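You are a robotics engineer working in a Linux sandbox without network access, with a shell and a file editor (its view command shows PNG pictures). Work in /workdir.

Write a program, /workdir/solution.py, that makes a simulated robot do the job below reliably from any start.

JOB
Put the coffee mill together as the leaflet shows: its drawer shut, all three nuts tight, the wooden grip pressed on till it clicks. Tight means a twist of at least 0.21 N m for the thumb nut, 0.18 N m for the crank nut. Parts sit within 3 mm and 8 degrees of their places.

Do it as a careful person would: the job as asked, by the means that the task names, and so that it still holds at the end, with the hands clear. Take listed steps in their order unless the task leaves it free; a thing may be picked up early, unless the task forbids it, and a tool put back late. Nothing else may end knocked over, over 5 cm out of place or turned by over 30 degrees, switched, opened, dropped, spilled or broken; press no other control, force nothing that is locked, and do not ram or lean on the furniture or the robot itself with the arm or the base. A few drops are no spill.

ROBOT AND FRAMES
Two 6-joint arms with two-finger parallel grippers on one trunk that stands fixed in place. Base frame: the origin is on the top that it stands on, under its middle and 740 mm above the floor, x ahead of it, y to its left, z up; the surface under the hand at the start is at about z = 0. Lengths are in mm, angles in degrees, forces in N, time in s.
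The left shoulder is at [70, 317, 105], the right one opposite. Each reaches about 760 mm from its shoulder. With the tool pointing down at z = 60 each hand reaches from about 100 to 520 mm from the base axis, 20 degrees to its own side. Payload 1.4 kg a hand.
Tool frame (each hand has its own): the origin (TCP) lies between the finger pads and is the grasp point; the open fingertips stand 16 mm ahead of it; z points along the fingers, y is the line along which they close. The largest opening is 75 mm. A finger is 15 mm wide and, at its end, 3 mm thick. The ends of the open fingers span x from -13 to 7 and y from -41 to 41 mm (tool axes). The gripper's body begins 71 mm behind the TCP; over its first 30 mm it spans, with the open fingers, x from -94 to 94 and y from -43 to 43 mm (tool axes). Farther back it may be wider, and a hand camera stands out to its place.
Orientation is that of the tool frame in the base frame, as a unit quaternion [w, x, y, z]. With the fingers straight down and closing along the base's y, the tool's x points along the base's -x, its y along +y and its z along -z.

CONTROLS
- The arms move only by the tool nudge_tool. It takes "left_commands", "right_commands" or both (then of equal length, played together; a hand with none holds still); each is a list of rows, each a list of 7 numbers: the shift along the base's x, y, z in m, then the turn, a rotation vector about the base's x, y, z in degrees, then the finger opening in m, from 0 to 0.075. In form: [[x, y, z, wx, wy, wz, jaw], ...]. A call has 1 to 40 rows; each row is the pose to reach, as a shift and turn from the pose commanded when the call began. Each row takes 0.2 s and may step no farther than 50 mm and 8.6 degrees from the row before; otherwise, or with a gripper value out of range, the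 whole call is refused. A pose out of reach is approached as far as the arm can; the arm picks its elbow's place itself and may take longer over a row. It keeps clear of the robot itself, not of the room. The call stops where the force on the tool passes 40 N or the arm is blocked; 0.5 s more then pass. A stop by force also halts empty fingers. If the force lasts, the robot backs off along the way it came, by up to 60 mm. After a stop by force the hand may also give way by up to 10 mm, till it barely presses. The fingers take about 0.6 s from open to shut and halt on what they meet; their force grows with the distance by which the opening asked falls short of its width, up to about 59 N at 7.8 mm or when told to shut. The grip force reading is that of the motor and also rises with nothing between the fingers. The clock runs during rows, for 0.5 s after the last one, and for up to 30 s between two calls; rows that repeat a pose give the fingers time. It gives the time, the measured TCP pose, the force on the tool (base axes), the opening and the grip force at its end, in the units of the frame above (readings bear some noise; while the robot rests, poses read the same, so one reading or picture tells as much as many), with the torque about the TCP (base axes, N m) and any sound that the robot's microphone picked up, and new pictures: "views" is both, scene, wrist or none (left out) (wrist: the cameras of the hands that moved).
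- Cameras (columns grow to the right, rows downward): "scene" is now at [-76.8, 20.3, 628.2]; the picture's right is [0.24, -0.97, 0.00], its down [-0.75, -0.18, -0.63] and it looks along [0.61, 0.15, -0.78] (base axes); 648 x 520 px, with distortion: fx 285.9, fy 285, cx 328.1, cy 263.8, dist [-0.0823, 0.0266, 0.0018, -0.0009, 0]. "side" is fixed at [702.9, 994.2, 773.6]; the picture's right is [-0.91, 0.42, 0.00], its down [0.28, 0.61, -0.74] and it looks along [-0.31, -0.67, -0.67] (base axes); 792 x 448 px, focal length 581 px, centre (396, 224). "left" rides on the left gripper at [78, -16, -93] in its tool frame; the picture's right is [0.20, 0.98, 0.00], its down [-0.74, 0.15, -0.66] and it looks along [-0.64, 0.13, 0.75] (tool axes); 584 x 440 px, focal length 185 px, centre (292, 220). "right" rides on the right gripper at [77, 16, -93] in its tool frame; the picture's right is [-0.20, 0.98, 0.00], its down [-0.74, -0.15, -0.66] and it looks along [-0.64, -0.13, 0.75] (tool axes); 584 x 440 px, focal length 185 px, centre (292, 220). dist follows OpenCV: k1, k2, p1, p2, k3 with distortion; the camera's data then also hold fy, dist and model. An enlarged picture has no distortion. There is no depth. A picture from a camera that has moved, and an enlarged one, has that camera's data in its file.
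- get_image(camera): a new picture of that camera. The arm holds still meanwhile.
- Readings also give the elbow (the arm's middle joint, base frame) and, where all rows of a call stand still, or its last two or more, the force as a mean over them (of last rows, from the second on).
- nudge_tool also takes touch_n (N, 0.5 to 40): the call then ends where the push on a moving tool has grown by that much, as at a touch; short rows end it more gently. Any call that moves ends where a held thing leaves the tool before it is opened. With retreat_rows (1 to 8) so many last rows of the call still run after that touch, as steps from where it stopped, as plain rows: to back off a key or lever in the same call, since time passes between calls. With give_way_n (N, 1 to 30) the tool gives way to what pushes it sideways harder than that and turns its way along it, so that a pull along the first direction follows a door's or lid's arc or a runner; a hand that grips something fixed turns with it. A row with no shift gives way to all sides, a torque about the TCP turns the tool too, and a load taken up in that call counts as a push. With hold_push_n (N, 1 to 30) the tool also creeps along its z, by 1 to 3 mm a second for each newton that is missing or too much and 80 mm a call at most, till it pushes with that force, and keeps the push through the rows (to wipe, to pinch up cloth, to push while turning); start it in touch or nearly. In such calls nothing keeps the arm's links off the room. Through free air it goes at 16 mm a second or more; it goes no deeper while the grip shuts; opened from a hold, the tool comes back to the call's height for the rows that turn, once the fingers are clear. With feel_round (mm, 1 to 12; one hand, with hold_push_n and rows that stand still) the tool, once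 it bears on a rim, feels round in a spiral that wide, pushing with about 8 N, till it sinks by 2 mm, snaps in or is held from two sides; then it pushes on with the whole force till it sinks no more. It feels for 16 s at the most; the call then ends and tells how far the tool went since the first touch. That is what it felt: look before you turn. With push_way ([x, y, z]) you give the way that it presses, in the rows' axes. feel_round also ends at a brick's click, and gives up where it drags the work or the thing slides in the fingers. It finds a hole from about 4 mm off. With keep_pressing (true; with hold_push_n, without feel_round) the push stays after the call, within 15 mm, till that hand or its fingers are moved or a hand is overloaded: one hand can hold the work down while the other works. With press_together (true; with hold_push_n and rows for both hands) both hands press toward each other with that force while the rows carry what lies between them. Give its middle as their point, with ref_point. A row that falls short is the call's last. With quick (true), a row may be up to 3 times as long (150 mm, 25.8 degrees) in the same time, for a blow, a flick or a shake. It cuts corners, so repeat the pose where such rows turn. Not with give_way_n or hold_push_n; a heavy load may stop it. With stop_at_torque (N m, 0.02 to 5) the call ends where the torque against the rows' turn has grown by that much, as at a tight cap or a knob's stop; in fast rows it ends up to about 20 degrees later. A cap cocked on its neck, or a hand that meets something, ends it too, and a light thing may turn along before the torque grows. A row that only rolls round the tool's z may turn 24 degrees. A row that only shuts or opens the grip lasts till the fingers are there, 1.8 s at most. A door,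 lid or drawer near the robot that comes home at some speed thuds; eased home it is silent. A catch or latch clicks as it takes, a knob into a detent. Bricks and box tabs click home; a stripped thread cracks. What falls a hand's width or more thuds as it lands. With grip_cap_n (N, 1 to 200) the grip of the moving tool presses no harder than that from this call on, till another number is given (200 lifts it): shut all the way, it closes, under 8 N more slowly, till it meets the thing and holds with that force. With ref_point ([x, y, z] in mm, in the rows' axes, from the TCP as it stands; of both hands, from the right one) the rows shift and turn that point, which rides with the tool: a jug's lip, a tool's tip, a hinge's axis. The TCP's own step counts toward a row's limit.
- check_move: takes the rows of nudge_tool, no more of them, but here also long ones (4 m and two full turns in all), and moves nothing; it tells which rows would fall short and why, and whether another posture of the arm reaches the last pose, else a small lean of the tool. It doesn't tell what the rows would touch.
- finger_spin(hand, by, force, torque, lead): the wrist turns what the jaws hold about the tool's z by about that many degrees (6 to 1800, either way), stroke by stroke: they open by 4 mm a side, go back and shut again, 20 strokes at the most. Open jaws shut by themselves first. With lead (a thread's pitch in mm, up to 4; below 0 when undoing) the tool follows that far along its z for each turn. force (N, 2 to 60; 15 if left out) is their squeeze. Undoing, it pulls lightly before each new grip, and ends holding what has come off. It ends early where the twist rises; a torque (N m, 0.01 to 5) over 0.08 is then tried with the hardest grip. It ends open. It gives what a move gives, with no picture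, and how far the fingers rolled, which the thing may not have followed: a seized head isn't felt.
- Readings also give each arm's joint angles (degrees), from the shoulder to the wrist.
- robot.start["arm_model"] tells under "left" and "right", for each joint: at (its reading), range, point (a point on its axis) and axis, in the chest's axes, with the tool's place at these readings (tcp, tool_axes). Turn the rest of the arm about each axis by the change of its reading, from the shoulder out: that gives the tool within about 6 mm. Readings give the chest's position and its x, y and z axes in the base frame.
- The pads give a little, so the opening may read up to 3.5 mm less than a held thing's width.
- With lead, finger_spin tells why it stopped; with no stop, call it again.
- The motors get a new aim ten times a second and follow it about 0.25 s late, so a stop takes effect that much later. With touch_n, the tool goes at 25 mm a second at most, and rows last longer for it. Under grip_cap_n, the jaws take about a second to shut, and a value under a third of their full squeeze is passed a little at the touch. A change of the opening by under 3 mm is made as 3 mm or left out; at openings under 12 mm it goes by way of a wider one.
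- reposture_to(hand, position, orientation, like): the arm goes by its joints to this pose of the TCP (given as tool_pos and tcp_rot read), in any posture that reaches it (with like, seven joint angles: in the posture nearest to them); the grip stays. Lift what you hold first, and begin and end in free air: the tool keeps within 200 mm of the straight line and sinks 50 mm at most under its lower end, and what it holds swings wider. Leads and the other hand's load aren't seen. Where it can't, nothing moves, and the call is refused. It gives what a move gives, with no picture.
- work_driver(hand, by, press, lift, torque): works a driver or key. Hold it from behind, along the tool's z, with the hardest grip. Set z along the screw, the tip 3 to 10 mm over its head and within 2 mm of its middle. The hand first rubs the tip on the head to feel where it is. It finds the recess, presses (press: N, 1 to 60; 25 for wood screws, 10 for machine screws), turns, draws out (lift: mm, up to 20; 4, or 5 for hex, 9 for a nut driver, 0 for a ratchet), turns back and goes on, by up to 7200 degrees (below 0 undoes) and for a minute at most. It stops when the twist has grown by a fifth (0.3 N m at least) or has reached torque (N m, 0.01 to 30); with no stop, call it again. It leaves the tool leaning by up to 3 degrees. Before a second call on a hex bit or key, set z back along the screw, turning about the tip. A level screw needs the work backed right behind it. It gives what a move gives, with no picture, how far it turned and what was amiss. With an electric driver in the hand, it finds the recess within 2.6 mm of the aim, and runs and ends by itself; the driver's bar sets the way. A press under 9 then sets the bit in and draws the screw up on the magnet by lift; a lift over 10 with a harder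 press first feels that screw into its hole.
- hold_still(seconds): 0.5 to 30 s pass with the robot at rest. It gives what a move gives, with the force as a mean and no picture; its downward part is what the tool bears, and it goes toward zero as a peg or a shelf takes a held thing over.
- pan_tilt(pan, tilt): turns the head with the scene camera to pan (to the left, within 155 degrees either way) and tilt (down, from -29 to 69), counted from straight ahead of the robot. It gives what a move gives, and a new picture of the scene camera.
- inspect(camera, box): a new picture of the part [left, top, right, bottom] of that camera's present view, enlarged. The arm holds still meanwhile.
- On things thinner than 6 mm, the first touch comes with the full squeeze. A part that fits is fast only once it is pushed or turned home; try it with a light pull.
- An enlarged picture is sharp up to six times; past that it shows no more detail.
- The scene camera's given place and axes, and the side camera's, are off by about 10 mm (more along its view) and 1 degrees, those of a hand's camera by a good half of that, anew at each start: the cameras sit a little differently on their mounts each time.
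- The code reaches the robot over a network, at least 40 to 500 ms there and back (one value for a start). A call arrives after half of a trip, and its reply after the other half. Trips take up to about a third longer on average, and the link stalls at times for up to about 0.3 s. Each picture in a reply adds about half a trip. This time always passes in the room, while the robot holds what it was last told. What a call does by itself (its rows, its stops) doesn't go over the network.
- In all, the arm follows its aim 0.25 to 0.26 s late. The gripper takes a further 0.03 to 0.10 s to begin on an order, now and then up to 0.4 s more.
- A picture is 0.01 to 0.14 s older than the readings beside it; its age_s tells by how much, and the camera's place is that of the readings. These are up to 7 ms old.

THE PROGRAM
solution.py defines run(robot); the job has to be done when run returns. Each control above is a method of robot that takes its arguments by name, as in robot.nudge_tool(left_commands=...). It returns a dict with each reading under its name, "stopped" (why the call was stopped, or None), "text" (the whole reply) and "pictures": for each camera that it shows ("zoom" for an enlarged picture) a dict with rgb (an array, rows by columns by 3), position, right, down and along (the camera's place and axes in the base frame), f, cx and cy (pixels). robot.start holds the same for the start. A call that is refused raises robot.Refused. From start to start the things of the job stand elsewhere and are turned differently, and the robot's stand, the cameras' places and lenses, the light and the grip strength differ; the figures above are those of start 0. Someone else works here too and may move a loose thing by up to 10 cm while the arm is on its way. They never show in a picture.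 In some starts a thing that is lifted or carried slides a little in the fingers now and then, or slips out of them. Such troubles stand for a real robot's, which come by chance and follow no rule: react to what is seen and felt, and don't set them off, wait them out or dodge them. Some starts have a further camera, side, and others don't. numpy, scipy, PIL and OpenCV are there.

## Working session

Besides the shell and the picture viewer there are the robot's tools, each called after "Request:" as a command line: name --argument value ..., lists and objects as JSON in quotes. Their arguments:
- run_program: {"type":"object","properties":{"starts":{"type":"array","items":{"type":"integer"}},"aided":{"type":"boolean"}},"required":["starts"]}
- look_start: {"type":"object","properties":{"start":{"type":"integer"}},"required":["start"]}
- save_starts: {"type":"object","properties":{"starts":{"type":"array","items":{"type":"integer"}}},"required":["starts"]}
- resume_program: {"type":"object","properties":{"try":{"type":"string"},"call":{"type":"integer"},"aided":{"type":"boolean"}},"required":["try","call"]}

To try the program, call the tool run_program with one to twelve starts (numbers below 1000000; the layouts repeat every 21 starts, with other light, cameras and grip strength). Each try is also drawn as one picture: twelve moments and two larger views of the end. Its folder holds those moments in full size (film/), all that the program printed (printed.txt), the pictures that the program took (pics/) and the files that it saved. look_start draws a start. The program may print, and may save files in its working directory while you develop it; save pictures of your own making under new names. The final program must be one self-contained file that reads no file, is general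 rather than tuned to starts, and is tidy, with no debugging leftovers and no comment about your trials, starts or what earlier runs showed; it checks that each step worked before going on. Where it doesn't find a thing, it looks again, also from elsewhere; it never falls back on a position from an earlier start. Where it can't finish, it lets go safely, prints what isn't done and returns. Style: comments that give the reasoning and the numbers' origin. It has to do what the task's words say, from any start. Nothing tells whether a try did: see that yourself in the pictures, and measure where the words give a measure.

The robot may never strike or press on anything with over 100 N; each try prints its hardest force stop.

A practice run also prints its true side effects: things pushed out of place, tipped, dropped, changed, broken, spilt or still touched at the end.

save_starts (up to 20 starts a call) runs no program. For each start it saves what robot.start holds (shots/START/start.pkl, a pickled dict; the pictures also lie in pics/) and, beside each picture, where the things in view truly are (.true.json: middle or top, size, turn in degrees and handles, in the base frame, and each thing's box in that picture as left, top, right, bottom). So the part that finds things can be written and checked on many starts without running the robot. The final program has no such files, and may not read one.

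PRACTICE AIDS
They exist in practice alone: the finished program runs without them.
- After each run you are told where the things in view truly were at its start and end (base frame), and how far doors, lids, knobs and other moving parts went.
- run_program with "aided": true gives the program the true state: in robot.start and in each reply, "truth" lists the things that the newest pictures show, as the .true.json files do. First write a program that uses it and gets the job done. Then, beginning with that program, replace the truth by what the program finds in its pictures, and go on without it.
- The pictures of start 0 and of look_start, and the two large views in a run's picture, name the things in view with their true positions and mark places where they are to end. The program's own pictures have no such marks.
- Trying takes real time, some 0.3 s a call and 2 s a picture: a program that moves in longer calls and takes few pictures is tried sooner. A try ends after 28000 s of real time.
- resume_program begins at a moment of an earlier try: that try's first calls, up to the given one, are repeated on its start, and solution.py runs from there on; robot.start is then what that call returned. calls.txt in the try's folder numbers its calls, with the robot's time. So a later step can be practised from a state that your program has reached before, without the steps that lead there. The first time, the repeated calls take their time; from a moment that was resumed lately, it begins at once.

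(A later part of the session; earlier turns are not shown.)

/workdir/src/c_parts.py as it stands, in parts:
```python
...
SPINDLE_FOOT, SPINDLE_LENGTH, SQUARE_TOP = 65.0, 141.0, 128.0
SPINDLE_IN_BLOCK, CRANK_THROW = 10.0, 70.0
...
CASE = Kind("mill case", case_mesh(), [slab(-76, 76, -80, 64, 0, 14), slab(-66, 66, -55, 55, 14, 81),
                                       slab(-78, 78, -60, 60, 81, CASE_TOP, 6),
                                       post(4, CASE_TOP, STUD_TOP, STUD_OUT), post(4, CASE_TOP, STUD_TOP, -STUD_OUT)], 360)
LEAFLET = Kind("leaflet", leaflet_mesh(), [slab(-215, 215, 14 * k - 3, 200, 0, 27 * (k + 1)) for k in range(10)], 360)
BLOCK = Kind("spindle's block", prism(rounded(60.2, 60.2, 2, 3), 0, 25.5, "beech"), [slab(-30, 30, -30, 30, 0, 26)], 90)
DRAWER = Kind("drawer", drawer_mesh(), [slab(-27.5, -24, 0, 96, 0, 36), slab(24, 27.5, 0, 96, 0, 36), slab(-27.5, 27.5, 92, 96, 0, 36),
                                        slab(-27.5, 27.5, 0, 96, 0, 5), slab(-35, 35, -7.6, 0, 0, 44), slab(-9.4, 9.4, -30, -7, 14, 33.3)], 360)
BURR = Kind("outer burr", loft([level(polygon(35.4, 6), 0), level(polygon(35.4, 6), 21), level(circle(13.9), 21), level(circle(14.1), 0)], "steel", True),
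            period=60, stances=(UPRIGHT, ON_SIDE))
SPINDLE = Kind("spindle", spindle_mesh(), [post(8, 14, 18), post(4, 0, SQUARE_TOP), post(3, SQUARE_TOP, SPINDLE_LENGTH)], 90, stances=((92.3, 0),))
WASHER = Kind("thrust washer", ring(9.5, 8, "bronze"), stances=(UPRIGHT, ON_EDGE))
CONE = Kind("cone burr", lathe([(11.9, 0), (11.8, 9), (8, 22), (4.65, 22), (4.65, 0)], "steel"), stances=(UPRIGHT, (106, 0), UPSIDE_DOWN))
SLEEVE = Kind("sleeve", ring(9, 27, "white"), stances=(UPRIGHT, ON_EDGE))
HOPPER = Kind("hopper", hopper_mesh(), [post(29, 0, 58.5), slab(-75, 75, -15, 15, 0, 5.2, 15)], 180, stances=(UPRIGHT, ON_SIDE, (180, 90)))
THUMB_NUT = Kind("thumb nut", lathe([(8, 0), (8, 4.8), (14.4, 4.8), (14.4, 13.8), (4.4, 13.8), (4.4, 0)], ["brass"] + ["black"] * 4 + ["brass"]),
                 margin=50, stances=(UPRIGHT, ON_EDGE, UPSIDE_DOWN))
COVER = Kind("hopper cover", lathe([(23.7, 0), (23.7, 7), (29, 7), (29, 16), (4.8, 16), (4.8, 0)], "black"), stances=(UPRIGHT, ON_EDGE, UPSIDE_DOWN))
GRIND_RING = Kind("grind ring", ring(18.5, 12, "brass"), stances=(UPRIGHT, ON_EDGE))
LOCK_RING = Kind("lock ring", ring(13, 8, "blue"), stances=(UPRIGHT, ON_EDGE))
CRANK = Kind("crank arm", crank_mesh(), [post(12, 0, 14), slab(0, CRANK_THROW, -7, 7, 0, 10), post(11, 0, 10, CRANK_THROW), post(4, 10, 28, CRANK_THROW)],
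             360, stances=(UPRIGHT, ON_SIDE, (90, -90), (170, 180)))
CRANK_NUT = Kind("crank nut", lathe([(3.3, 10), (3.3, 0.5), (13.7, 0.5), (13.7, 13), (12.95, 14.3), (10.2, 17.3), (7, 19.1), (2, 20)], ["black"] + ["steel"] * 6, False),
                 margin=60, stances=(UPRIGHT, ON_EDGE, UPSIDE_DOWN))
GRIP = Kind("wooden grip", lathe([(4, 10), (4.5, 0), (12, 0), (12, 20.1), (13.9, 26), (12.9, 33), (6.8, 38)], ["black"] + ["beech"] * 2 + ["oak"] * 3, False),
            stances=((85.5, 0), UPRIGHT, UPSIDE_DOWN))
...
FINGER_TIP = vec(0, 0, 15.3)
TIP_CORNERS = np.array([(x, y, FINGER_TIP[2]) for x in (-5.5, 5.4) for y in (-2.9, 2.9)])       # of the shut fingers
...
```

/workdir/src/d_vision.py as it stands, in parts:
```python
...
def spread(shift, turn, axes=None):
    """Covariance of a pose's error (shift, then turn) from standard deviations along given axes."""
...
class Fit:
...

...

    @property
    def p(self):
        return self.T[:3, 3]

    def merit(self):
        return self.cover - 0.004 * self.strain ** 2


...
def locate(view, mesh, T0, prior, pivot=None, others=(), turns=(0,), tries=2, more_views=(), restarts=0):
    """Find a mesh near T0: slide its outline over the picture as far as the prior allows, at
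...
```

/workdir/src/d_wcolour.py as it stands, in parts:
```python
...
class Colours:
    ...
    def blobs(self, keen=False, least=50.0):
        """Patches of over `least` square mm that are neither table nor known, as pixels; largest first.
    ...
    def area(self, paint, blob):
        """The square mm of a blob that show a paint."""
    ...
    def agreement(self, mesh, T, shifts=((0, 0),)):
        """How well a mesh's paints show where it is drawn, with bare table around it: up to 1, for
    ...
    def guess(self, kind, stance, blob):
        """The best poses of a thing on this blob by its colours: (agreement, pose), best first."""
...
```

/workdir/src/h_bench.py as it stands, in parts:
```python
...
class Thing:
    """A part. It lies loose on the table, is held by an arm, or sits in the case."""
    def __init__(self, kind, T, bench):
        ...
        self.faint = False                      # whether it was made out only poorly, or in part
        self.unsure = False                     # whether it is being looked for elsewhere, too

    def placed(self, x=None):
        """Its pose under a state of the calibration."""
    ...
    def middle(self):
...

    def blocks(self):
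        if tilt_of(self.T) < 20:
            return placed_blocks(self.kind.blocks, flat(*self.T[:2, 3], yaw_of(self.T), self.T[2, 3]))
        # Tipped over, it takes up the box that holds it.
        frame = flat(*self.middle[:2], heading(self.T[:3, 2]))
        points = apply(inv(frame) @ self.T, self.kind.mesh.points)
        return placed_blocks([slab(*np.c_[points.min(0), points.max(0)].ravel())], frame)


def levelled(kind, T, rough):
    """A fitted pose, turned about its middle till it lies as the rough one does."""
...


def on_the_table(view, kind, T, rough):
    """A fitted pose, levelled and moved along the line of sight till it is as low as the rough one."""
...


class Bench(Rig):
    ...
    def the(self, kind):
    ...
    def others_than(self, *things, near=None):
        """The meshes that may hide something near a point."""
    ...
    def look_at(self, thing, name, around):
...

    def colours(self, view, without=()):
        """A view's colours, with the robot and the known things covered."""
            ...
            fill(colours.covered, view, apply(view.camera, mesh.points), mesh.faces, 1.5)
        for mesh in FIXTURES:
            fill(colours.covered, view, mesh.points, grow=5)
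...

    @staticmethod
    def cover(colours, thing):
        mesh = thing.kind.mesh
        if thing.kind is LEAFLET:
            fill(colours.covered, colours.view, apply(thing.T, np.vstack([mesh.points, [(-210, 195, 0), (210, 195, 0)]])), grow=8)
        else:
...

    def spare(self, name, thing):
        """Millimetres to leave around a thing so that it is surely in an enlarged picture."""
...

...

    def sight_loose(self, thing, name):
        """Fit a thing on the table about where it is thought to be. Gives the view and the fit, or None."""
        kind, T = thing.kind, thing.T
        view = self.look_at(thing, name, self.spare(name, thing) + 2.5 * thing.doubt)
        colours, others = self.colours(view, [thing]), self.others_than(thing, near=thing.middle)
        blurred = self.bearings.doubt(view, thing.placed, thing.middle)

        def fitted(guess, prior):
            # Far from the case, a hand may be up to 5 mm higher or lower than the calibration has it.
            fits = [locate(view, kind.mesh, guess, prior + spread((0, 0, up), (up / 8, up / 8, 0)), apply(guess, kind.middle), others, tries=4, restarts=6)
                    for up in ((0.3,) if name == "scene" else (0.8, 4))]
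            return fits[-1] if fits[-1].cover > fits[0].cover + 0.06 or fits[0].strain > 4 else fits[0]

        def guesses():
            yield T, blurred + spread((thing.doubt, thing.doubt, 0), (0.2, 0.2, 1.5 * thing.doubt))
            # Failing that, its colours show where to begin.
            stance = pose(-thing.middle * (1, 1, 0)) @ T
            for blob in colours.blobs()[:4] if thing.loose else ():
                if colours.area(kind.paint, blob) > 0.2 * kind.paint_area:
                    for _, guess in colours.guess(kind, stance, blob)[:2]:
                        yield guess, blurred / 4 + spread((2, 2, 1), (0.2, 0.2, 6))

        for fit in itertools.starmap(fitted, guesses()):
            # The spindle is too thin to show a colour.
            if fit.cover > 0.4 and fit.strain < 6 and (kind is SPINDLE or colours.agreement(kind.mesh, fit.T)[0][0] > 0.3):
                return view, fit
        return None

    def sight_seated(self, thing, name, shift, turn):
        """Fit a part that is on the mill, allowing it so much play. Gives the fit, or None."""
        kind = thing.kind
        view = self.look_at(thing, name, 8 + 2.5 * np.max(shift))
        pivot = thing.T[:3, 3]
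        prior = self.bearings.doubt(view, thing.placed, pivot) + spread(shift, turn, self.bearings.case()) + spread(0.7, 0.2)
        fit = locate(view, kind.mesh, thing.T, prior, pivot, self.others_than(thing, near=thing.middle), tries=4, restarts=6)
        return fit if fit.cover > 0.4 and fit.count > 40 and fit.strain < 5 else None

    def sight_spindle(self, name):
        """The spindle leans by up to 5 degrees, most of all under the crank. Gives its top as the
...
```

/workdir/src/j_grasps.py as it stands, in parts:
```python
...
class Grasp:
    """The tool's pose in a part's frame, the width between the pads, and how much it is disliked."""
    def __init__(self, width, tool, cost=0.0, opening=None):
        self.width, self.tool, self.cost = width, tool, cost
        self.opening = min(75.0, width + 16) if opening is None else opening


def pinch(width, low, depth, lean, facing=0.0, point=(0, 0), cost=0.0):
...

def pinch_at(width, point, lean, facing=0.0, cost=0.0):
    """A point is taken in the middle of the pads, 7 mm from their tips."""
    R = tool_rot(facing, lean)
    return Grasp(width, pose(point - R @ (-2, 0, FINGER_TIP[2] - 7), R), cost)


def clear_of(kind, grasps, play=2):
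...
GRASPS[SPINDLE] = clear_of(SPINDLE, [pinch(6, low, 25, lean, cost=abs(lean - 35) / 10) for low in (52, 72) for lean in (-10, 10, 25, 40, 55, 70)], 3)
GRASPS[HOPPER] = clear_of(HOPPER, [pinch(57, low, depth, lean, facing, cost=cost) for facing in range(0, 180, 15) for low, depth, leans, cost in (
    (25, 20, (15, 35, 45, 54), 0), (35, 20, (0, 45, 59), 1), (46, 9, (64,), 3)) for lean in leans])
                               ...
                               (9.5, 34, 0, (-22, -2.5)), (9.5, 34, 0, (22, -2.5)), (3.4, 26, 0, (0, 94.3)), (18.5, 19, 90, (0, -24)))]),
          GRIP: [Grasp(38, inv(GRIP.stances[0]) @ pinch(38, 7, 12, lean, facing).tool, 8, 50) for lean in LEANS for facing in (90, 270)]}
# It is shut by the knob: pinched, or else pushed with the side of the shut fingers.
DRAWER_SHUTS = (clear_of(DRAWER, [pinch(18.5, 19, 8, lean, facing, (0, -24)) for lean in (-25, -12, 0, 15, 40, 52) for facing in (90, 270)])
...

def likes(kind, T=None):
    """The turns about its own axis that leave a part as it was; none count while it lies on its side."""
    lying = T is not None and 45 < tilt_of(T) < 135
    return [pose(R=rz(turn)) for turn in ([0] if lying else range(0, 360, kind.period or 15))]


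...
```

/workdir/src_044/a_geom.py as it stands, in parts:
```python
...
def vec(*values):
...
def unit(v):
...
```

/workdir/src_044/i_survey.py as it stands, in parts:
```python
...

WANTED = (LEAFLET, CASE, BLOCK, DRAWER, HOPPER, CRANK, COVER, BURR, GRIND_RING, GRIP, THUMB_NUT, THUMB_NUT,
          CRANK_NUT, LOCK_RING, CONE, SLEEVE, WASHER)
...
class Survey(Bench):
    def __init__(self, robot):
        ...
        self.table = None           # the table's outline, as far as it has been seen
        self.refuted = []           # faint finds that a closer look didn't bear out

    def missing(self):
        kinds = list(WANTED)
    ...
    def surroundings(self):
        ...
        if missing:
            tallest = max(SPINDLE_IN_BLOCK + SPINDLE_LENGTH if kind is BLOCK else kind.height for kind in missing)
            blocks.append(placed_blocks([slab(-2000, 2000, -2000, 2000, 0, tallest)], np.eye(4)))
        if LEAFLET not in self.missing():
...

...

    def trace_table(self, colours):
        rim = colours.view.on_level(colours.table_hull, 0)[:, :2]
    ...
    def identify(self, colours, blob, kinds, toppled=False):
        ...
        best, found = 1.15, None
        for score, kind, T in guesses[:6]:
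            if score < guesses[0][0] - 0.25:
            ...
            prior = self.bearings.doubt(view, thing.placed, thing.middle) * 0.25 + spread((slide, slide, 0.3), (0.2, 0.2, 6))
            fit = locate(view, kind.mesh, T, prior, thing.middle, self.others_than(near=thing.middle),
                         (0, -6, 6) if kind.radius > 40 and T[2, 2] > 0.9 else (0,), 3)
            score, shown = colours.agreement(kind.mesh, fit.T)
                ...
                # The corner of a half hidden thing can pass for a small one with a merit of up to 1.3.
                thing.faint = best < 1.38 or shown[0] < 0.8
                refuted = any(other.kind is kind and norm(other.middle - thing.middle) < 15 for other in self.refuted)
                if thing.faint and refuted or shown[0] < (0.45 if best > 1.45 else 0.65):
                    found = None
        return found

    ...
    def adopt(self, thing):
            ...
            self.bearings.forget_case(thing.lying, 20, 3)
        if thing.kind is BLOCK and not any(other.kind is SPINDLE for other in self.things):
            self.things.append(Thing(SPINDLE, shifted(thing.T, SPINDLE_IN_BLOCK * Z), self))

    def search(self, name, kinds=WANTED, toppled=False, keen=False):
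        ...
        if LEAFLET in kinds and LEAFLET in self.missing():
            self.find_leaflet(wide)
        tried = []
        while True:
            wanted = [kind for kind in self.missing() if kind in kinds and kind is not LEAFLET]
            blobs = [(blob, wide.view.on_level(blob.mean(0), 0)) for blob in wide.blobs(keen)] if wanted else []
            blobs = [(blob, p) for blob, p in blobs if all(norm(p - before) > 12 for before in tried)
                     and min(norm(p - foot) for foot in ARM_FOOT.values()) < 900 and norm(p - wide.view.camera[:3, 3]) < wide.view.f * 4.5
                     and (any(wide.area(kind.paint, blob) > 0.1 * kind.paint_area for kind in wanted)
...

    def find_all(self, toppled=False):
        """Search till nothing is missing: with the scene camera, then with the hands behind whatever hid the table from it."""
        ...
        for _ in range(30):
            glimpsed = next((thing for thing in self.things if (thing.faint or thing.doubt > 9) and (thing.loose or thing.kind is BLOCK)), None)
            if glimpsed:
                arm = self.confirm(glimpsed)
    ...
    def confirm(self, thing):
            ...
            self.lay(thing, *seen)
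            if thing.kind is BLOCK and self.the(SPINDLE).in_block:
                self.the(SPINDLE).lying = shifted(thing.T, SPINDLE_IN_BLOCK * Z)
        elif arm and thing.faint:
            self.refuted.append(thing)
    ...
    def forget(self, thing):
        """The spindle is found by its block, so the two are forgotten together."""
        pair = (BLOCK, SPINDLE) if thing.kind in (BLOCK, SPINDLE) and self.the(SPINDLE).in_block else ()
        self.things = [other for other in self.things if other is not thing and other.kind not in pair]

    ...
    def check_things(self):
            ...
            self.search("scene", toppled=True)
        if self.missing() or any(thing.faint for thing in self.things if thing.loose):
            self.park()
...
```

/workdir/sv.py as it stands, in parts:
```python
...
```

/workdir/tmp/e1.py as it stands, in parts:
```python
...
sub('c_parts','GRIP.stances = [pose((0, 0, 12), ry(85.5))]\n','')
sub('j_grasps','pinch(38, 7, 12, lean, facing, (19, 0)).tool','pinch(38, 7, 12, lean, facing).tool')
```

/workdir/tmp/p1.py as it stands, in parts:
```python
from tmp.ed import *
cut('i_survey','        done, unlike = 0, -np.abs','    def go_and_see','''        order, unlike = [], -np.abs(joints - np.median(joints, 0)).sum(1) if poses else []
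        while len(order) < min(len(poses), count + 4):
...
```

```bash
cd /workdir && cat tmp/sv.py | head -30; grep -H "sight_loose.*\(crank nut\|thumb nut\|cover\)" runs/042_start1{06,10,16,17,18,20}/log.txt | cut -c1-130 | head -40
```

```text
"""sv.py cols scale gain kinds(comma, substring; - for none; prefix ! = true pose) run:1,2 ..."""
from tmp.fake import *
from dev import draw,grid,loadview
K={k.name:k for k in g.values() if isinstance(k,Kind)}
def tp(t):
    k,off=NAMES[t['name']]; return k,flat(*t['centre'][:2],t['yaw'],t['foot_top_z'][0])@pose((*off,0))
if __name__=='__main__':
    cols,scale,gain,kinds=int(sys.argv[1]),float(sys.argv[2]),float(sys.argv[3]),sys.argv[4]; ims=[]
    for a in sys.argv[5:]:
        run,ids=a.split(':')
        for i in ids.split(','):
            v=loadview(g,f'runs/{run}/v{int(i):03d}.pkl')
            th=[tp(t) for t in v.d['truth'] if t['name'] in NAMES] if kinds[0]=='!' else [(K[n],T) for n,T in v.d['things']]
            im=draw(g,v,[(k.mesh,T) for k,T in th if any(w in k.name for w in kinds.lstrip('!').split(','))],scale,gain=gain)
            cv2.putText(im,f'{run[4:]}:{i}',(4,14),0,0.5,(255,255,0),1); ims.append(im)
    grid(ims,cols)
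runs/042_start106/log.txt:      sight_loose v92 #131 hopper cover scene => fit(0.84 n343 s1.3 [ 1.4 -3.2 -2.2 -0.2 -0.  -3.8]) 
runs/042_start106/log.txt:      sight_loose v109 #194 hopper cover scene => fit(0.95 n125 s1.0 [-1.2  1.4 -1.1  0.  -0.1  4.9]) 
runs/042_start106/log.txt:      sight_loose v145 #308 hopper cover scene => fit(0.85 n354 s1.2 [ 2.1  1.7 -1.8 -0.1 -0.  -0. ]) 
runs/042_start106/log.txt:      sight_loose v153 #331 hopper cover scene => fit(0.85 n356 s1.1 [ 1.4  1.3 -1.6 -0.1 -0.1  0.7]) 
runs/042_start106/log.txt:      sight_loose v162 #363 hopper cover scene => fit(0.85 n356 s1.3 [ 1.7  1.8 -1.9 -0.1 -0.1  4.2]) 
runs/042_start106/log.txt:      sight_loose v163 #365 thumb nut left => fit(0.73 n297 s2.4 [-3.   0.4  1.9 -0.2 -0.1  0.9]) 
runs/042_start106/log.txt:      sight_loose v170 #450 hopper cover scene => fit(0.85 n356 s1.3 [ 1.7  1.7 -1.9 -0.1 -0.1  4. ]) 
runs/042_start106/log.txt:      sight_loose v171 #453 thumb nut right => fit(0.62 n287 s0.8 [-3.5 -0.1  0.   0.   0.  -0.7]) 
runs/042_start106/log.txt:      sight_loose v178 #572 hopper cover left => fit(0.71 n494 s3.4 [ 0.4  3.4  2.   0.7 -0.4 -0.5]) 
runs/042_start106/log.txt:      sight_loose v211 #674 crank nut left => fit(0.52 n191 s0.7 [ 1.3 -1.5 -0.6 -0.   0.   0.3]) 
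runs/042_start110/log.txt:      sight_loose v58 #90 hopper cover scene => fit(0.85 n284 s1.7 [ 2.2  0.7 -2.  -0.2  0.3  1.7]) 
runs/042_start110/log.txt:      sight_loose v60 #92 thumb nut scene => fit(0.79 n166 s0.8 [-0.3  0.1  0.3  0.  -0.   5.4]) 
runs/042_start110/log.txt:      sight_loose v63 #96 hopper cover scene => fit(0.85 n284 s1.7 [ 2.3  0.6 -2.1 -0.2  0.3  1.7]) 
runs/042_start110/log.txt:      sight_loose v65 #98 thumb nut scene => fit(0.79 n166 s0.8 [-0.2  0.1  0.3 -0.  -0.   5.4]) 
runs/042_start110/log.txt:      sight_loose v78 #147 hopper cover scene => fit(0.73 n99 s0.7 [-0.1  0.7  0.2 -0.1  0.   4.5]) 
runs/042_start110/log.txt:      sight_loose v80 #149 thumb nut scene => fit(0.81 n166 s0.4 [-0.3  0.3  0.4 -0.  -0.   1.7]) 
runs/042_start110/log.txt:      sight_loose v87 #165 hopper cover scene => fit(0.71 n102 s0.9 [-0.3 -0.  -0.  -0.   0.1 -7.3]) 
runs/042_start110/log.txt:      sight_loose v89 #167 thumb nut scene => fit(0.81 n162 s0.3 [-0.3  0.2  0.3 -0.  -0.  -0. ]) 
runs/042_start110/log.txt:      sight_loose v98 #214 thumb nut scene => fit(0.78 n160 s0.4 [-0.4  0.1  0.3 -0.  -0.1 -2.2]) 
runs/042_start110/log.txt:      sight_loose v106 #234 hopper cover scene => fit(0.86 n281 s1.5 [ 2.  -0.1 -1.8 -0.2  0.2  0.1]) 
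runs/042_start110/log.txt:      sight_loose v108 #236 thumb nut scene => fit(0.78 n166 s0.7 [-0.2  0.   0.3 -0.  -0.   4.7]) 
runs/042_start110/log.txt:      sight_loose v118 #267 hopper cover scene => fit(0.85 n281 s1.5 [ 2.2  0.5 -1.8 -0.2  0.3 -0.7]) 
runs/042_start110/log.txt:      sight_loose v120 #269 thumb nut scene => fit(0.78 n167 s0.7 [-0.3  0.2  0.4 -0.  -0.   4.4]) 
runs/042_start110/log.txt:      sight_loose v128 #291 hopper cover scene => fit(0.85 n285 s1.6 [ 1.9  0.3 -1.8 -0.2  0.3  3.6]) 
runs/042_start110/log.txt:      sight_loose v130 #293 thumb nut scene => fit(0.79 n167 s0.5 [-0.7  0.1  0.4 -0.  -0.1  2.1]) 
runs/042_start110/log.txt:      sight_loose v138 #316 hopper cover scene => fit(0.85 n284 s1.7 [ 2.2  0.7 -2.1 -0.2  0.3  1.8]) 
runs/042_start110/log.txt:      sight_loose v140 #318 thumb nut scene => fit(0.79 n166 s0.9 [-0.3  0.1  0.3 -0.  -0.   6.1]) 
runs/042_start110/log.txt:      sight_loose v147 #343 hopper cover scene => fit(0.85 n281 s1.7 [ 2.3  0.6 -2.1 -0.2  0.3  1.6]) 
runs/042_start110/log.txt:      sight_loose v158 #367 hopper cover scene => fit(0.84 n284 s1.6 [ 2.   0.2 -1.6 -0.1  0.3  3.8]) 
runs/042_start110/log.txt:      sight_loose v160 #369 thumb nut scene => fit(0.78 n166 s0.7 [-0.3 -0.   0.3 -0.  -0.   5.1]) 
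runs/042_start110/log.txt:      sight_loose v161 #371 thumb nut right => fit(0.66 n300 s1.2 [-3.2  1.2  0.7  0.  -0.1  3.6]) 
runs/042_start110/log.txt:      sight_loose v167 #478 hopper cover scene => fit(0.85 n280 s1.5 [ 1.7  0.9 -1.7 -0.2  0.3  0.5]) 
runs/042_start110/log.txt:      sight_loose v169 #482 thumb nut left => fit(0.68 n293 s3.6 [-3.6 -1.5  3.5 -0.4 -0.  -2.6]) 
runs/042_start110/log.txt:      sight_loose v175 #554 hopper cover scene => fit(0.83 n222 s1.6 [ 1.8  0.7 -1.6 -0.2  0.2  4.1]) 
runs/042_start110/log.txt:      sight_loose v177 #557 hopper cover left => fit(0.65 n499 s2.3 [ 2.5  1.1 -1.2  0.1 -0.4  3. ]) 
runs/042_start110/log.txt:      sight_loose v215 #662 crank nut right => fit(0.69 n192 s1.8 [-3.2  0.1  4.9 -0.4  0.4 -0.3]) 
runs/042_start116/log.txt:      sight_loose v89 #233 hopper cover scene => fit(0.84 n350 s1.1 [-0.5 -2.4 -1.7 -0.1  0.  -0.5]) 
runs/042_start116/log.txt:      sight_loose v96 #258 thumb nut scene => fit(0.77 n179 s0.4 [-1.  -0.9  0.1 -0.  -0.   2.5]) 
runs/042_start116/log.txt:      sight_loose v104 #281 thumb nut scene => fit(0.77 n179 s0.3 [-0.5 -0.1  0.3 -0.  -0.  -1.6]) 
runs/042_start116/log.txt:      sight_loose v123 #333 thumb nut left => fit(0.70 n304 s2.5 [-5.5 -1.   8.  -0.6 -0.1 -0.4]) 
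```

```bash
cd /workdir && ./py tmp/sv.py 3 0.7 1.3 washer 042_start115:77,84,91 && cp tmp/a.png tmp/b.png && cat > tmp/t1.py <<'EOF'
from tmp.rv import *
for i in (77,84,91):
    b,v=bench(f'runs/042_start115/v{i:03d}.pkl'); th=b.the(WASHER); col=b.colours(v,[th])
    print(i,v.name,th.middle,'doubt',np.sqrt(np.diag(b.bearings.doubt(v,th.placed,th.middle))),[(len(x),x.mean(0),round(col.area('bronze',x)/WASHER.paint_area,2)) for x in col.blobs()])
    for blob in col.blobs()[:2]:
        for s,T in col.guess(WASHER,WASHER.stances[0],blob):
            for up in (0.8,4,8):
                f=locate(v,WASHER.mesh,T,b.bearings.doubt(v,th.placed,th.middle)/4+spread((2,2,1),(.2,.2,6))+spread((0,0,up),(up/8,up/8,0)),apply(T,WASHER.middle),[],tries=4,restarts=6)
                print('   ',round(s,2),T[:3,3],up,round(f.cover,2),round(f.strain,1),f.step,col.agreement(WASHER.mesh,f.T))
EOF
./py tmp/t1.py; grep -n "FOUND thrust\|sight_loose.*washer" runs/042_start115/log.txt | head -8 | cut -c1-150
```

```text
77 right [ 70.65 178.85   4.  ] doubt [0.6  1.17 0.61 0.13 0.12 0.17] []
84 right [ 69.92 183.     4.  ] doubt [0.6  1.16 0.6  0.13 0.12 0.17] []
91 right [ 69.92 182.99   4.  ] doubt [0.6  1.16 0.6  0.13 0.12 0.17] []
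30:      FOUND thrust washer [ 34.7 183.1   4. ] 0 v27
187:      sight_loose v75 #214 thrust washer left => fit(0.64 n361 s2.0 [-2.2 -2.5  1.7 -0.1  0.  -0.3]) 
188:      sight_loose v76 #222 thrust washer left => fit(0.73 n307 s2.4 [15.   7.2  1.6 -0.2  0.  -3.1]) 
190:      sight_loose v77 #227 thrust washer right => None 
196:      FOUND thrust washer [ 69.9 183.    4. ] 0 v83
200:      sight_loose v84 #241 thrust washer right => None 
206:      FOUND thrust washer [ 69.9 183.    4. ] 0 v90
210:      sight_loose v91 #255 thrust washer right => None 
```

View /workdir/tmp/b.png

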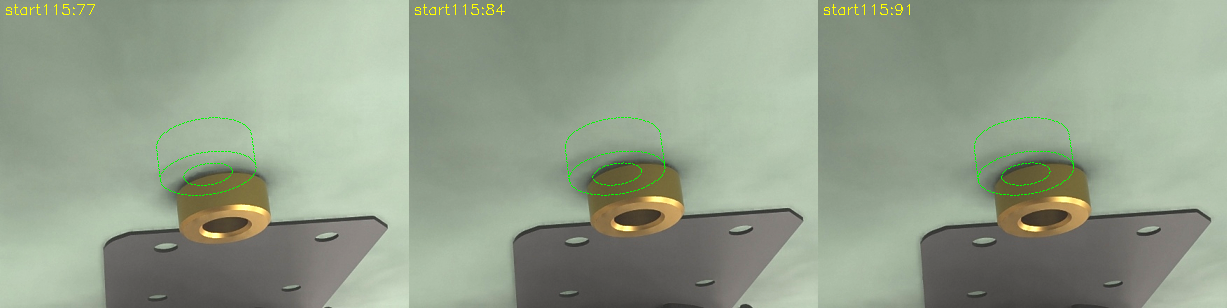

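```bash
cd /workdir && cat > tmp/e3.py <<'EOF'
from tmp.ed import *
# ---- bench
sub('h_bench','''        self.unsure = False                     # whether it is being looked for elsewhere, too
''','''        self.unsure = False                     # whether it is being looked for elsewhere, too
        self.tumbled = False                    # whether it may have come to rest in any of its stances
''')
sub('h_bench','''    def blocks(self):
        if tilt_of(self.T) < 20:''','''    @property
    def toppled(self):
        return self.loose and self.kind.stance(self.lying) > 0

    def blocks(self):
        if tilt_of(self.T) < 20:''')
sub('h_bench','''        frame = flat(*self.middle[:2], heading(self.T[:3, 2]))
''','''        frame = flat(*self.middle[:2], bearing_of(self.T))
''')
cut('h_bench','def levelled(','def on_the_table','''def on_its_side(T):
    return abs(T[2, 2]) < 0.7


def bearing_of(T):
    """The way that a part points: with its axis if it lies on its side."""
    return heading(T[:3, 2]) if on_its_side(T) else yaw_of(T)


def rocking(kind, T):
    """On its side, the hopper rolls till a lug meets the table, and the spindle may show any face."""
    return spread(0, (0, 0, 10 * (kind in (HOPPER, SPINDLE) and on_its_side(T))), T)


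def levelled(kind, T, rough):
    """A fitted pose, turned about its middle till it lies as the rough one does."""
    about = apply(rough, kind.middle)
    turn = bearing_of(T) - bearing_of(rough) if kind.period or on_its_side(rough) else 0
    return shifted(turned(rough, turn * Z, about), apply(T, kind.middle) - about)


''')
sub('h_bench','''    def colours(self, view, without=()):''','''    def colours(self, view, without=(), fixtures=FIXTURES):''')
sub('h_bench','for mesh in FIXTURES:','for mesh in fixtures:')
cut('h_bench','    def sight_loose(','    def sight_seated','''    def sight_loose(self, thing, name):
        """Fit a thing on the table about where it is thought to be. Gives the view and the fit, or None.
        Only a hand's camera gets near enough to tell a nut that is upside down."""
        kind, T, any_stance = thing.kind, thing.T, thing.tumbled and name != "scene"
        view = self.look_at(thing, name, self.spare(name, thing) + 2.5 * thing.doubt)
        colours, others = self.colours(view, [thing], ()), self.others_than(thing, near=thing.middle)
        blurred = self.bearings.doubt(view, thing.placed, thing.middle)

        def fitted(guess, prior):
            # Far from the case, a hand may be up to 5 mm higher or lower than the calibration has it.
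            fits = [locate(view, kind.mesh, guess, prior + rocking(kind, guess) + spread((0, 0, up), (up / 8, up / 8, 0)), apply(guess, kind.middle),
                           others, (0, -8, 8) if on_its_side(guess) else (0,), 4, restarts=6) for up in ((0.3,) if name == "scene" else (0.8, 4))]
            return fits[-1] if fits[-1].cover > fits[0].cover + 0.06 or fits[0].strain > 4 else fits[0]

        def guesses():
            yield T, blurred + spread((thing.doubt, thing.doubt, 0), (0.2, 0.2, 1.5 * thing.doubt))
            # Failing that, its colours show where to begin.
            for blob in colours.blobs()[:4] if thing.loose else ():
                if colours.area(kind.paint, blob) > 0.15 * kind.paint_area:
                    for stance in kind.stances if any_stance else [kind.stances[kind.stance(T)]]:
                        for _, guess in colours.guess(kind, stance, blob)[:2]:
                            yield guess, blurred / 4 + spread((2, 2, 1), (0.2, 0.2, 6))

        found = []
        for guess, prior in guesses():
            fit = fitted(guess, prior)
            # Standing up, the spindle is too thin to show a colour.
            agreement = 1 if thing.in_block else colours.agreement(kind.mesh, fit.T)[0][0]
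            if fit.cover > 0.4 and fit.strain < 6 and agreement > 0.3:
                found.append((fit.cover + agreement + 0.03 * (guess is T), guess, fit))
                if not any_stance:
                    break
        if not found:
            return None
        _, thing.lying, fit = max(found, key=lambda option: option[0])
        return view, fit

''')
# ---- survey
sub('i_survey','WANTED = (LEAFLET, CASE, BLOCK, DRAWER,','WANTED = (LEAFLET, CASE, BLOCK, SPINDLE, DRAWER,')
sub('i_survey','''        self.refuted = []           # faint finds that a closer look didn't bear out
''','''        self.refuted = []           # faint finds that a closer look didn't bear out
        self.spindle_drawn = False  # till it has been drawn out, the spindle is found by its block
''')
sub('i_survey','''            tallest = max(SPINDLE_IN_BLOCK + SPINDLE_LENGTH if kind is BLOCK else kind.height for kind in missing)
''','''            tallest = max(SPINDLE_IN_BLOCK + SPINDLE_LENGTH if kind is BLOCK else apply(kind.stances[0], kind.mesh.points)[:, 2].max() for kind in missing)
''')
sub('i_survey','''            if colours.area(kind.paint, blob) > 0.2 * kind.paint_area:
                for stance''','''            if colours.area(kind.paint, blob) > 0.2 * kind.paint_area and (kind is not SPINDLE or self.spindle_drawn):
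                for stance''')
sub('i_survey','guesses[:6]:','guesses[:12 if toppled else 6]:')
sub('i_survey','''            fit = locate(view, kind.mesh, T, prior, thing.middle, self.others_than(near=thing.middle),
                         (0, -6, 6) if kind.radius > 40 and T[2, 2] > 0.9 else (0,), 3)''','''            fit = locate(view, kind.mesh, T, prior + rocking(kind, T), thing.middle, self.others_than(near=thing.middle),
                         (0, -6, 6) if kind.radius > 40 or on_its_side(T) else (0,), 3)''')
sub('i_survey','''                thing.faint = best < 1.38 or shown[0] < 0.8
''','''                thing.faint, thing.tumbled = best < 1.38 or shown[0] < 0.8, toppled and thing.loose
''')
sub('i_survey','''                if thing.faint and refuted or shown[0] < (0.45 if best > 1.45 else 0.65):
                    found = None
''','''                if thing.faint and refuted or shown[0] < (0.45 if best > 1.45 else 0.65) or self.off_limits(thing.middle):
                    found = None
                elif thing.tumbled:
                    thing.doubt = max(thing.doubt, 10)      # so that it gets a closer look
''')
sub('i_survey','''    def trace_table(self''','''    @staticmethod
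    def off_limits(point):
        return min(norm(point - foot) for foot in ARM_FOOT.values()) > 900

    def trace_table(self''')
sub('i_survey','''                     and min(norm(p - foot) for foot in ARM_FOOT.values()) < 900 and norm''','''                     and not self.off_limits(p) and norm''')
sub('i_survey','''        if thing.kind is BLOCK and not any(other.kind is SPINDLE for other in self.things):
            self.things.append(Thing(SPINDLE, shifted(thing.T, SPINDLE_IN_BLOCK * Z), self))
''','''        if thing.kind is BLOCK and not self.spindle_drawn:
            self.things.append(self.spindle_in_block())

    def spindle_in_block(self):
        return Thing(SPINDLE, shifted(self.the(BLOCK).T, SPINDLE_IN_BLOCK * Z), self)
''')
sub('i_survey','''            self.find_leaflet(wide)
        tried = []''','''            self.find_leaflet(wide)
        if SPINDLE in kinds and SPINDLE in self.missing() and BLOCK not in self.missing():
            # It may have slipped straight back into its hole.
            spindle = self.spindle_in_block()
            seen = self.sight_loose(spindle, name)
            self.things += [spindle] * bool(seen and seen[1].cover > 0.5)
        tried = []''')
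sub('i_survey','''            if thing.kind is BLOCK and self.the(SPINDLE).in_block:
                self.the(SPINDLE).lying = shifted(thing.T, SPINDLE_IN_BLOCK * Z)
''','''            if thing.kind is BLOCK and not self.spindle_drawn:
                self.the(SPINDLE).lying = self.spindle_in_block().lying
''')
sub('i_survey','''        """The spindle is found by its block, so the two are forgotten together."""
        pair = (BLOCK, SPINDLE) if thing.kind in (BLOCK, SPINDLE) and self.the(SPINDLE).in_block else ()
''','''        """While the spindle is found by its block, the two are forgotten together."""
        pair = (BLOCK, SPINDLE) if thing.kind in (BLOCK, SPINDLE) and not self.spindle_drawn else ()
''')
sub('i_survey','''        if self.missing() or any(thing.faint for thing in self.things if thing.loose):''','''        if self.missing() or self.glimpsed():''')
sub('i_survey','''            glimpsed = next((thing for thing in self.things if (thing.faint or thing.doubt > 9) and (thing.loose or thing.kind is BLOCK)), None)
''','''            glimpsed = self.glimpsed()
''')
sub('i_survey','''    def find_all(self''','''    def glimpsed(self):
        """A thing that needs a closer look, or None."""
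        return next((thing for thing in self.things if (thing.faint or thing.doubt > 9) and (thing.loose or thing.kind is BLOCK)), None)

    def find_all(self''')
# ---- grasps
sub('j_grasps','''        self.opening = min(75.0, width + 16) if opening is None else opening
''','''        self.opening = min(75.0, width + 16) if opening is None else opening
        self.put = None             # for a part that has fallen over: the pose in which it is set down again
''')
sub('j_grasps','''def pinch_at(width, point, lean, facing=0.0, cost=0.0):
    """A point is taken in the middle of the pads, 7 mm from their tips."""
    R = tool_rot(facing, lean)
    return Grasp(width, pose(point - R @ (-2, 0, FINGER_TIP[2] - 7), R), cost)
''','''def pinch_at(width, point, lean, facing=0.0, inset=7.0):
    """A point is taken in the middle of the pads, `inset` mm from their tips."""
    R = tool_rot(facing, lean)
    return Grasp(width, pose(point - R @ (-2, 0, FINGER_TIP[2] - inset), R))


def in_stance(stance, grasp, cost=0.0):
    """A grasp that was given for a part as it rests on the table, in the part's own frame."""
    lift = max(1.5 - apply(grasp.tool, TIP_CORNERS)[:, 2].min(), 0)
    return Grasp(grasp.width, inv(stance) @ shifted(grasp.tool, lift * Z), grasp.cost + cost, min(75, grasp.width + 14))


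def clears_table(T, grasp):
    """Whether the open hand is clear of the table when it has this grasp on a part at T."""
    balls = hand_balls(grasp.opening, vec(78, 0, -93))
    heights = apply(T @ grasp.tool, balls[:, :3])[:, 2] - balls[:, 3]
    return heights[:2 * len(FINGER_BALLS)].min() > -0.5 and heights[2 * len(FINGER_BALLS):].min() > 2
''')
sub('j_grasps','''GRASPS[HOPPER] = ''','''# Should it come to lie on the table, the hand has to lean back to get it upright into the case.
GRASPS[SPINDLE] += [in_stance(SPINDLE.stances[0], pinch(6, 1.5, 9, lean), 12) for lean in (-35, -28, -20, -10)]
GRASPS[HOPPER] = ''')
sub('j_grasps','''          GRIP: [Grasp(38, inv(GRIP.stances[0]) @ pinch(38, 7, 12, lean, facing).tool, 8, 50) for lean in LEANS for facing in (90, 270)]}
''','''          GRIP: [in_stance(GRIP.stances[0], pinch(38, 7, 12, lean, facing), 8) for lean in LEANS for facing in (90, 270)],
          SPINDLE: [in_stance(SPINDLE.stances[0], pinch(6, 1.5, 9, lean, facing, (x, 0)), 12 + abs(x) / 10)
                    for lean in (-20, 0, 20, 35, 47) for facing in (0, 180) for x in (-35, 0, 45)]}
# Where a part that has fallen over is pinched to right it, and its width there. The crank has one for each stance.
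WAISTS = {kind: [((0, 0, height), width)] for kind, height, width in (
    (WASHER, 4, 19), (CONE, 6, 24), (SLEEVE, 13.5, 18), (THUMB_NUT, 9.3, 28.8), (COVER, 11.5, 58), (GRIND_RING, 6, 37),
    (LOCK_RING, 4, 26), (CRANK_NUT, 7, 27.4), (BURR, 10.5, 38.2), (HOPPER, 38, 57), (GRIP, 13, 24))}
WAISTS[CRANK] = [((CRANK_THROW, 0, 21), 8)] * 2 + [((32, 0, 5), 14)]
''')
sub('j_grasps','''def likes(kind, T=None):
    """The turns about its own axis that leave a part as it was; none count while it lies on its side."""
    lying = T is not None and 45 < tilt_of(T) < 135
    return [pose(R=rz(turn)) for turn in ([0] if lying else range(0, 360, kind.period or 15))]
''','''def set_down(kind, grasp):
    """The pose in which a part is put on the table from this grasp. It is tipped out of its usual stance no
    farther than the hand needs, and only where it falls back into that stance or stays in another one."""
    if grasp.put is not None:
        return grasp.put
    options = []
    for sign in (1, -1):
        # Let go, it tips the way in which its middle sinks; 8 degrees are kept to spare.
        poses = [kind.resting(kind.stances[0][:3, :3] @ rot(sign * tip * grasp.tool[:3, 1])) for tip in range(0, 198, 3)] if len(options) < 2 else []
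        rising = np.diff([apply(T, kind.middle)[2] for T in poses]) > 0
        for k, T in enumerate(poses[:-3]):
            if (k == 0 or rising[:k + 3].all() or kind.stances[kind.stance(T)][2, :3] @ T[2, :3] > 0.991) and clears_table(T, grasp):
                options.append((k, T))
                break
    return min(options, key=lambda option: option[0])[1] if options else kind.stances[0]


def tip_of(kind, T):
    """The angle by which a pose is out of a part's usual stance."""
    return math.degrees(math.acos(np.clip(kind.stances[0][2, :3] @ T[2, :3], -1, 1)))


def landing(kind, T):
    """Where a part comes to rest that is let go at T."""
    stance = kind.stances[kind.stance(T)]
    stance = stance if stance[2, :3] @ T[2, :3] > 0.991 else kind.stances[0]
    R = rot(np.degrees(np.arccos(np.clip(stance[2, :3] @ T[2, :3], -1, 1))) * unit(np.cross(T[:3, :3] @ stance[2, :3], Z) + 1e-9)) @ T[:3, :3]
    return shifted(kind.resting(R), apply(T, kind.middle) * (1, 1, 0))


@functools.cache
def righting_grasps(kind, number):
    """The grasps on a part in an unusual stance. The hand can lean through some 85 degrees, so it takes
    the part leaning one way and sets it down leaning the other; one that is upside down needs two goes.
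    Where it has rolled against something, it can only be taken by its ends and put elsewhere."""
    stance, (waist, width) = kind.stances[number], WAISTS[kind][(number - 1) % len(WAISTS[kind])]
    grasps = [in_stance(stance, pinch_at(width, apply(stance, waist), lean, facing, inset), 7 - inset)
              for lean in (-38, -33, -26, -15, 0, 20, 33, 41, 47, 53, 60) for facing in (0, 180) for inset in (4, 7)]
    grasps = [grasp for grasp in (clear_of(kind, grasps) if len(kind.blocks) > 1 else grasps) if clears_table(stance, grasp)]
    for grasp in grasps:
        grasp.put = set_down(kind, grasp)
    if on_its_side(stance):
        point, length = (apply(stance, (32, 0, 5)), 10) if kind is CRANK else (apply(stance, kind.middle), kind.height)
        for lean, facing in itertools.product(LEANS, (90, 270)):
            grasps.append(in_stance(stance, pinch_at(length, point + kind.radius / 8 * Z * (kind is not CRANK), lean, facing), 5))
            grasps[-1].put = stance
    return grasps


def likes(kind, T=None):
    """The turns that leave a part as it was. On its side it can at most be turned end for end."""
    if T is None or not on_its_side(T):
        return [pose(R=rz(turn)) for turn in range(0, 360, kind.period or 15)]
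    ends_alike = kind in (WASHER, SLEEVE, GRIND_RING, LOCK_RING, BURR)
    return [np.eye(4)] + [turned(np.eye(4), 180 * T[2, :3], kind.middle)] * ends_alike
''')
EOF
python3 tmp/e3.py; sed -n 1,18p src/a_geom.py; sed -n 23,27p src/a_geom.py
```

```text
import itertools
import math
import re
import time

import cv2
import numpy as np
from scipy import ndimage, optimize
from scipy.spatial.distance import cdist
from scipy.spatial.transform import Rotation

# --------------------------------------------------------------------------------------
# Poses. A pose is a 4 x 4 matrix; lengths are in mm and angles in degrees throughout.
# --------------------------------------------------------------------------------------

X, Y, Z = np.eye(3)


def unit(v):
    v = np.asarray(v, float)
    return v / (np.linalg.norm(v) + 1e-12)
```

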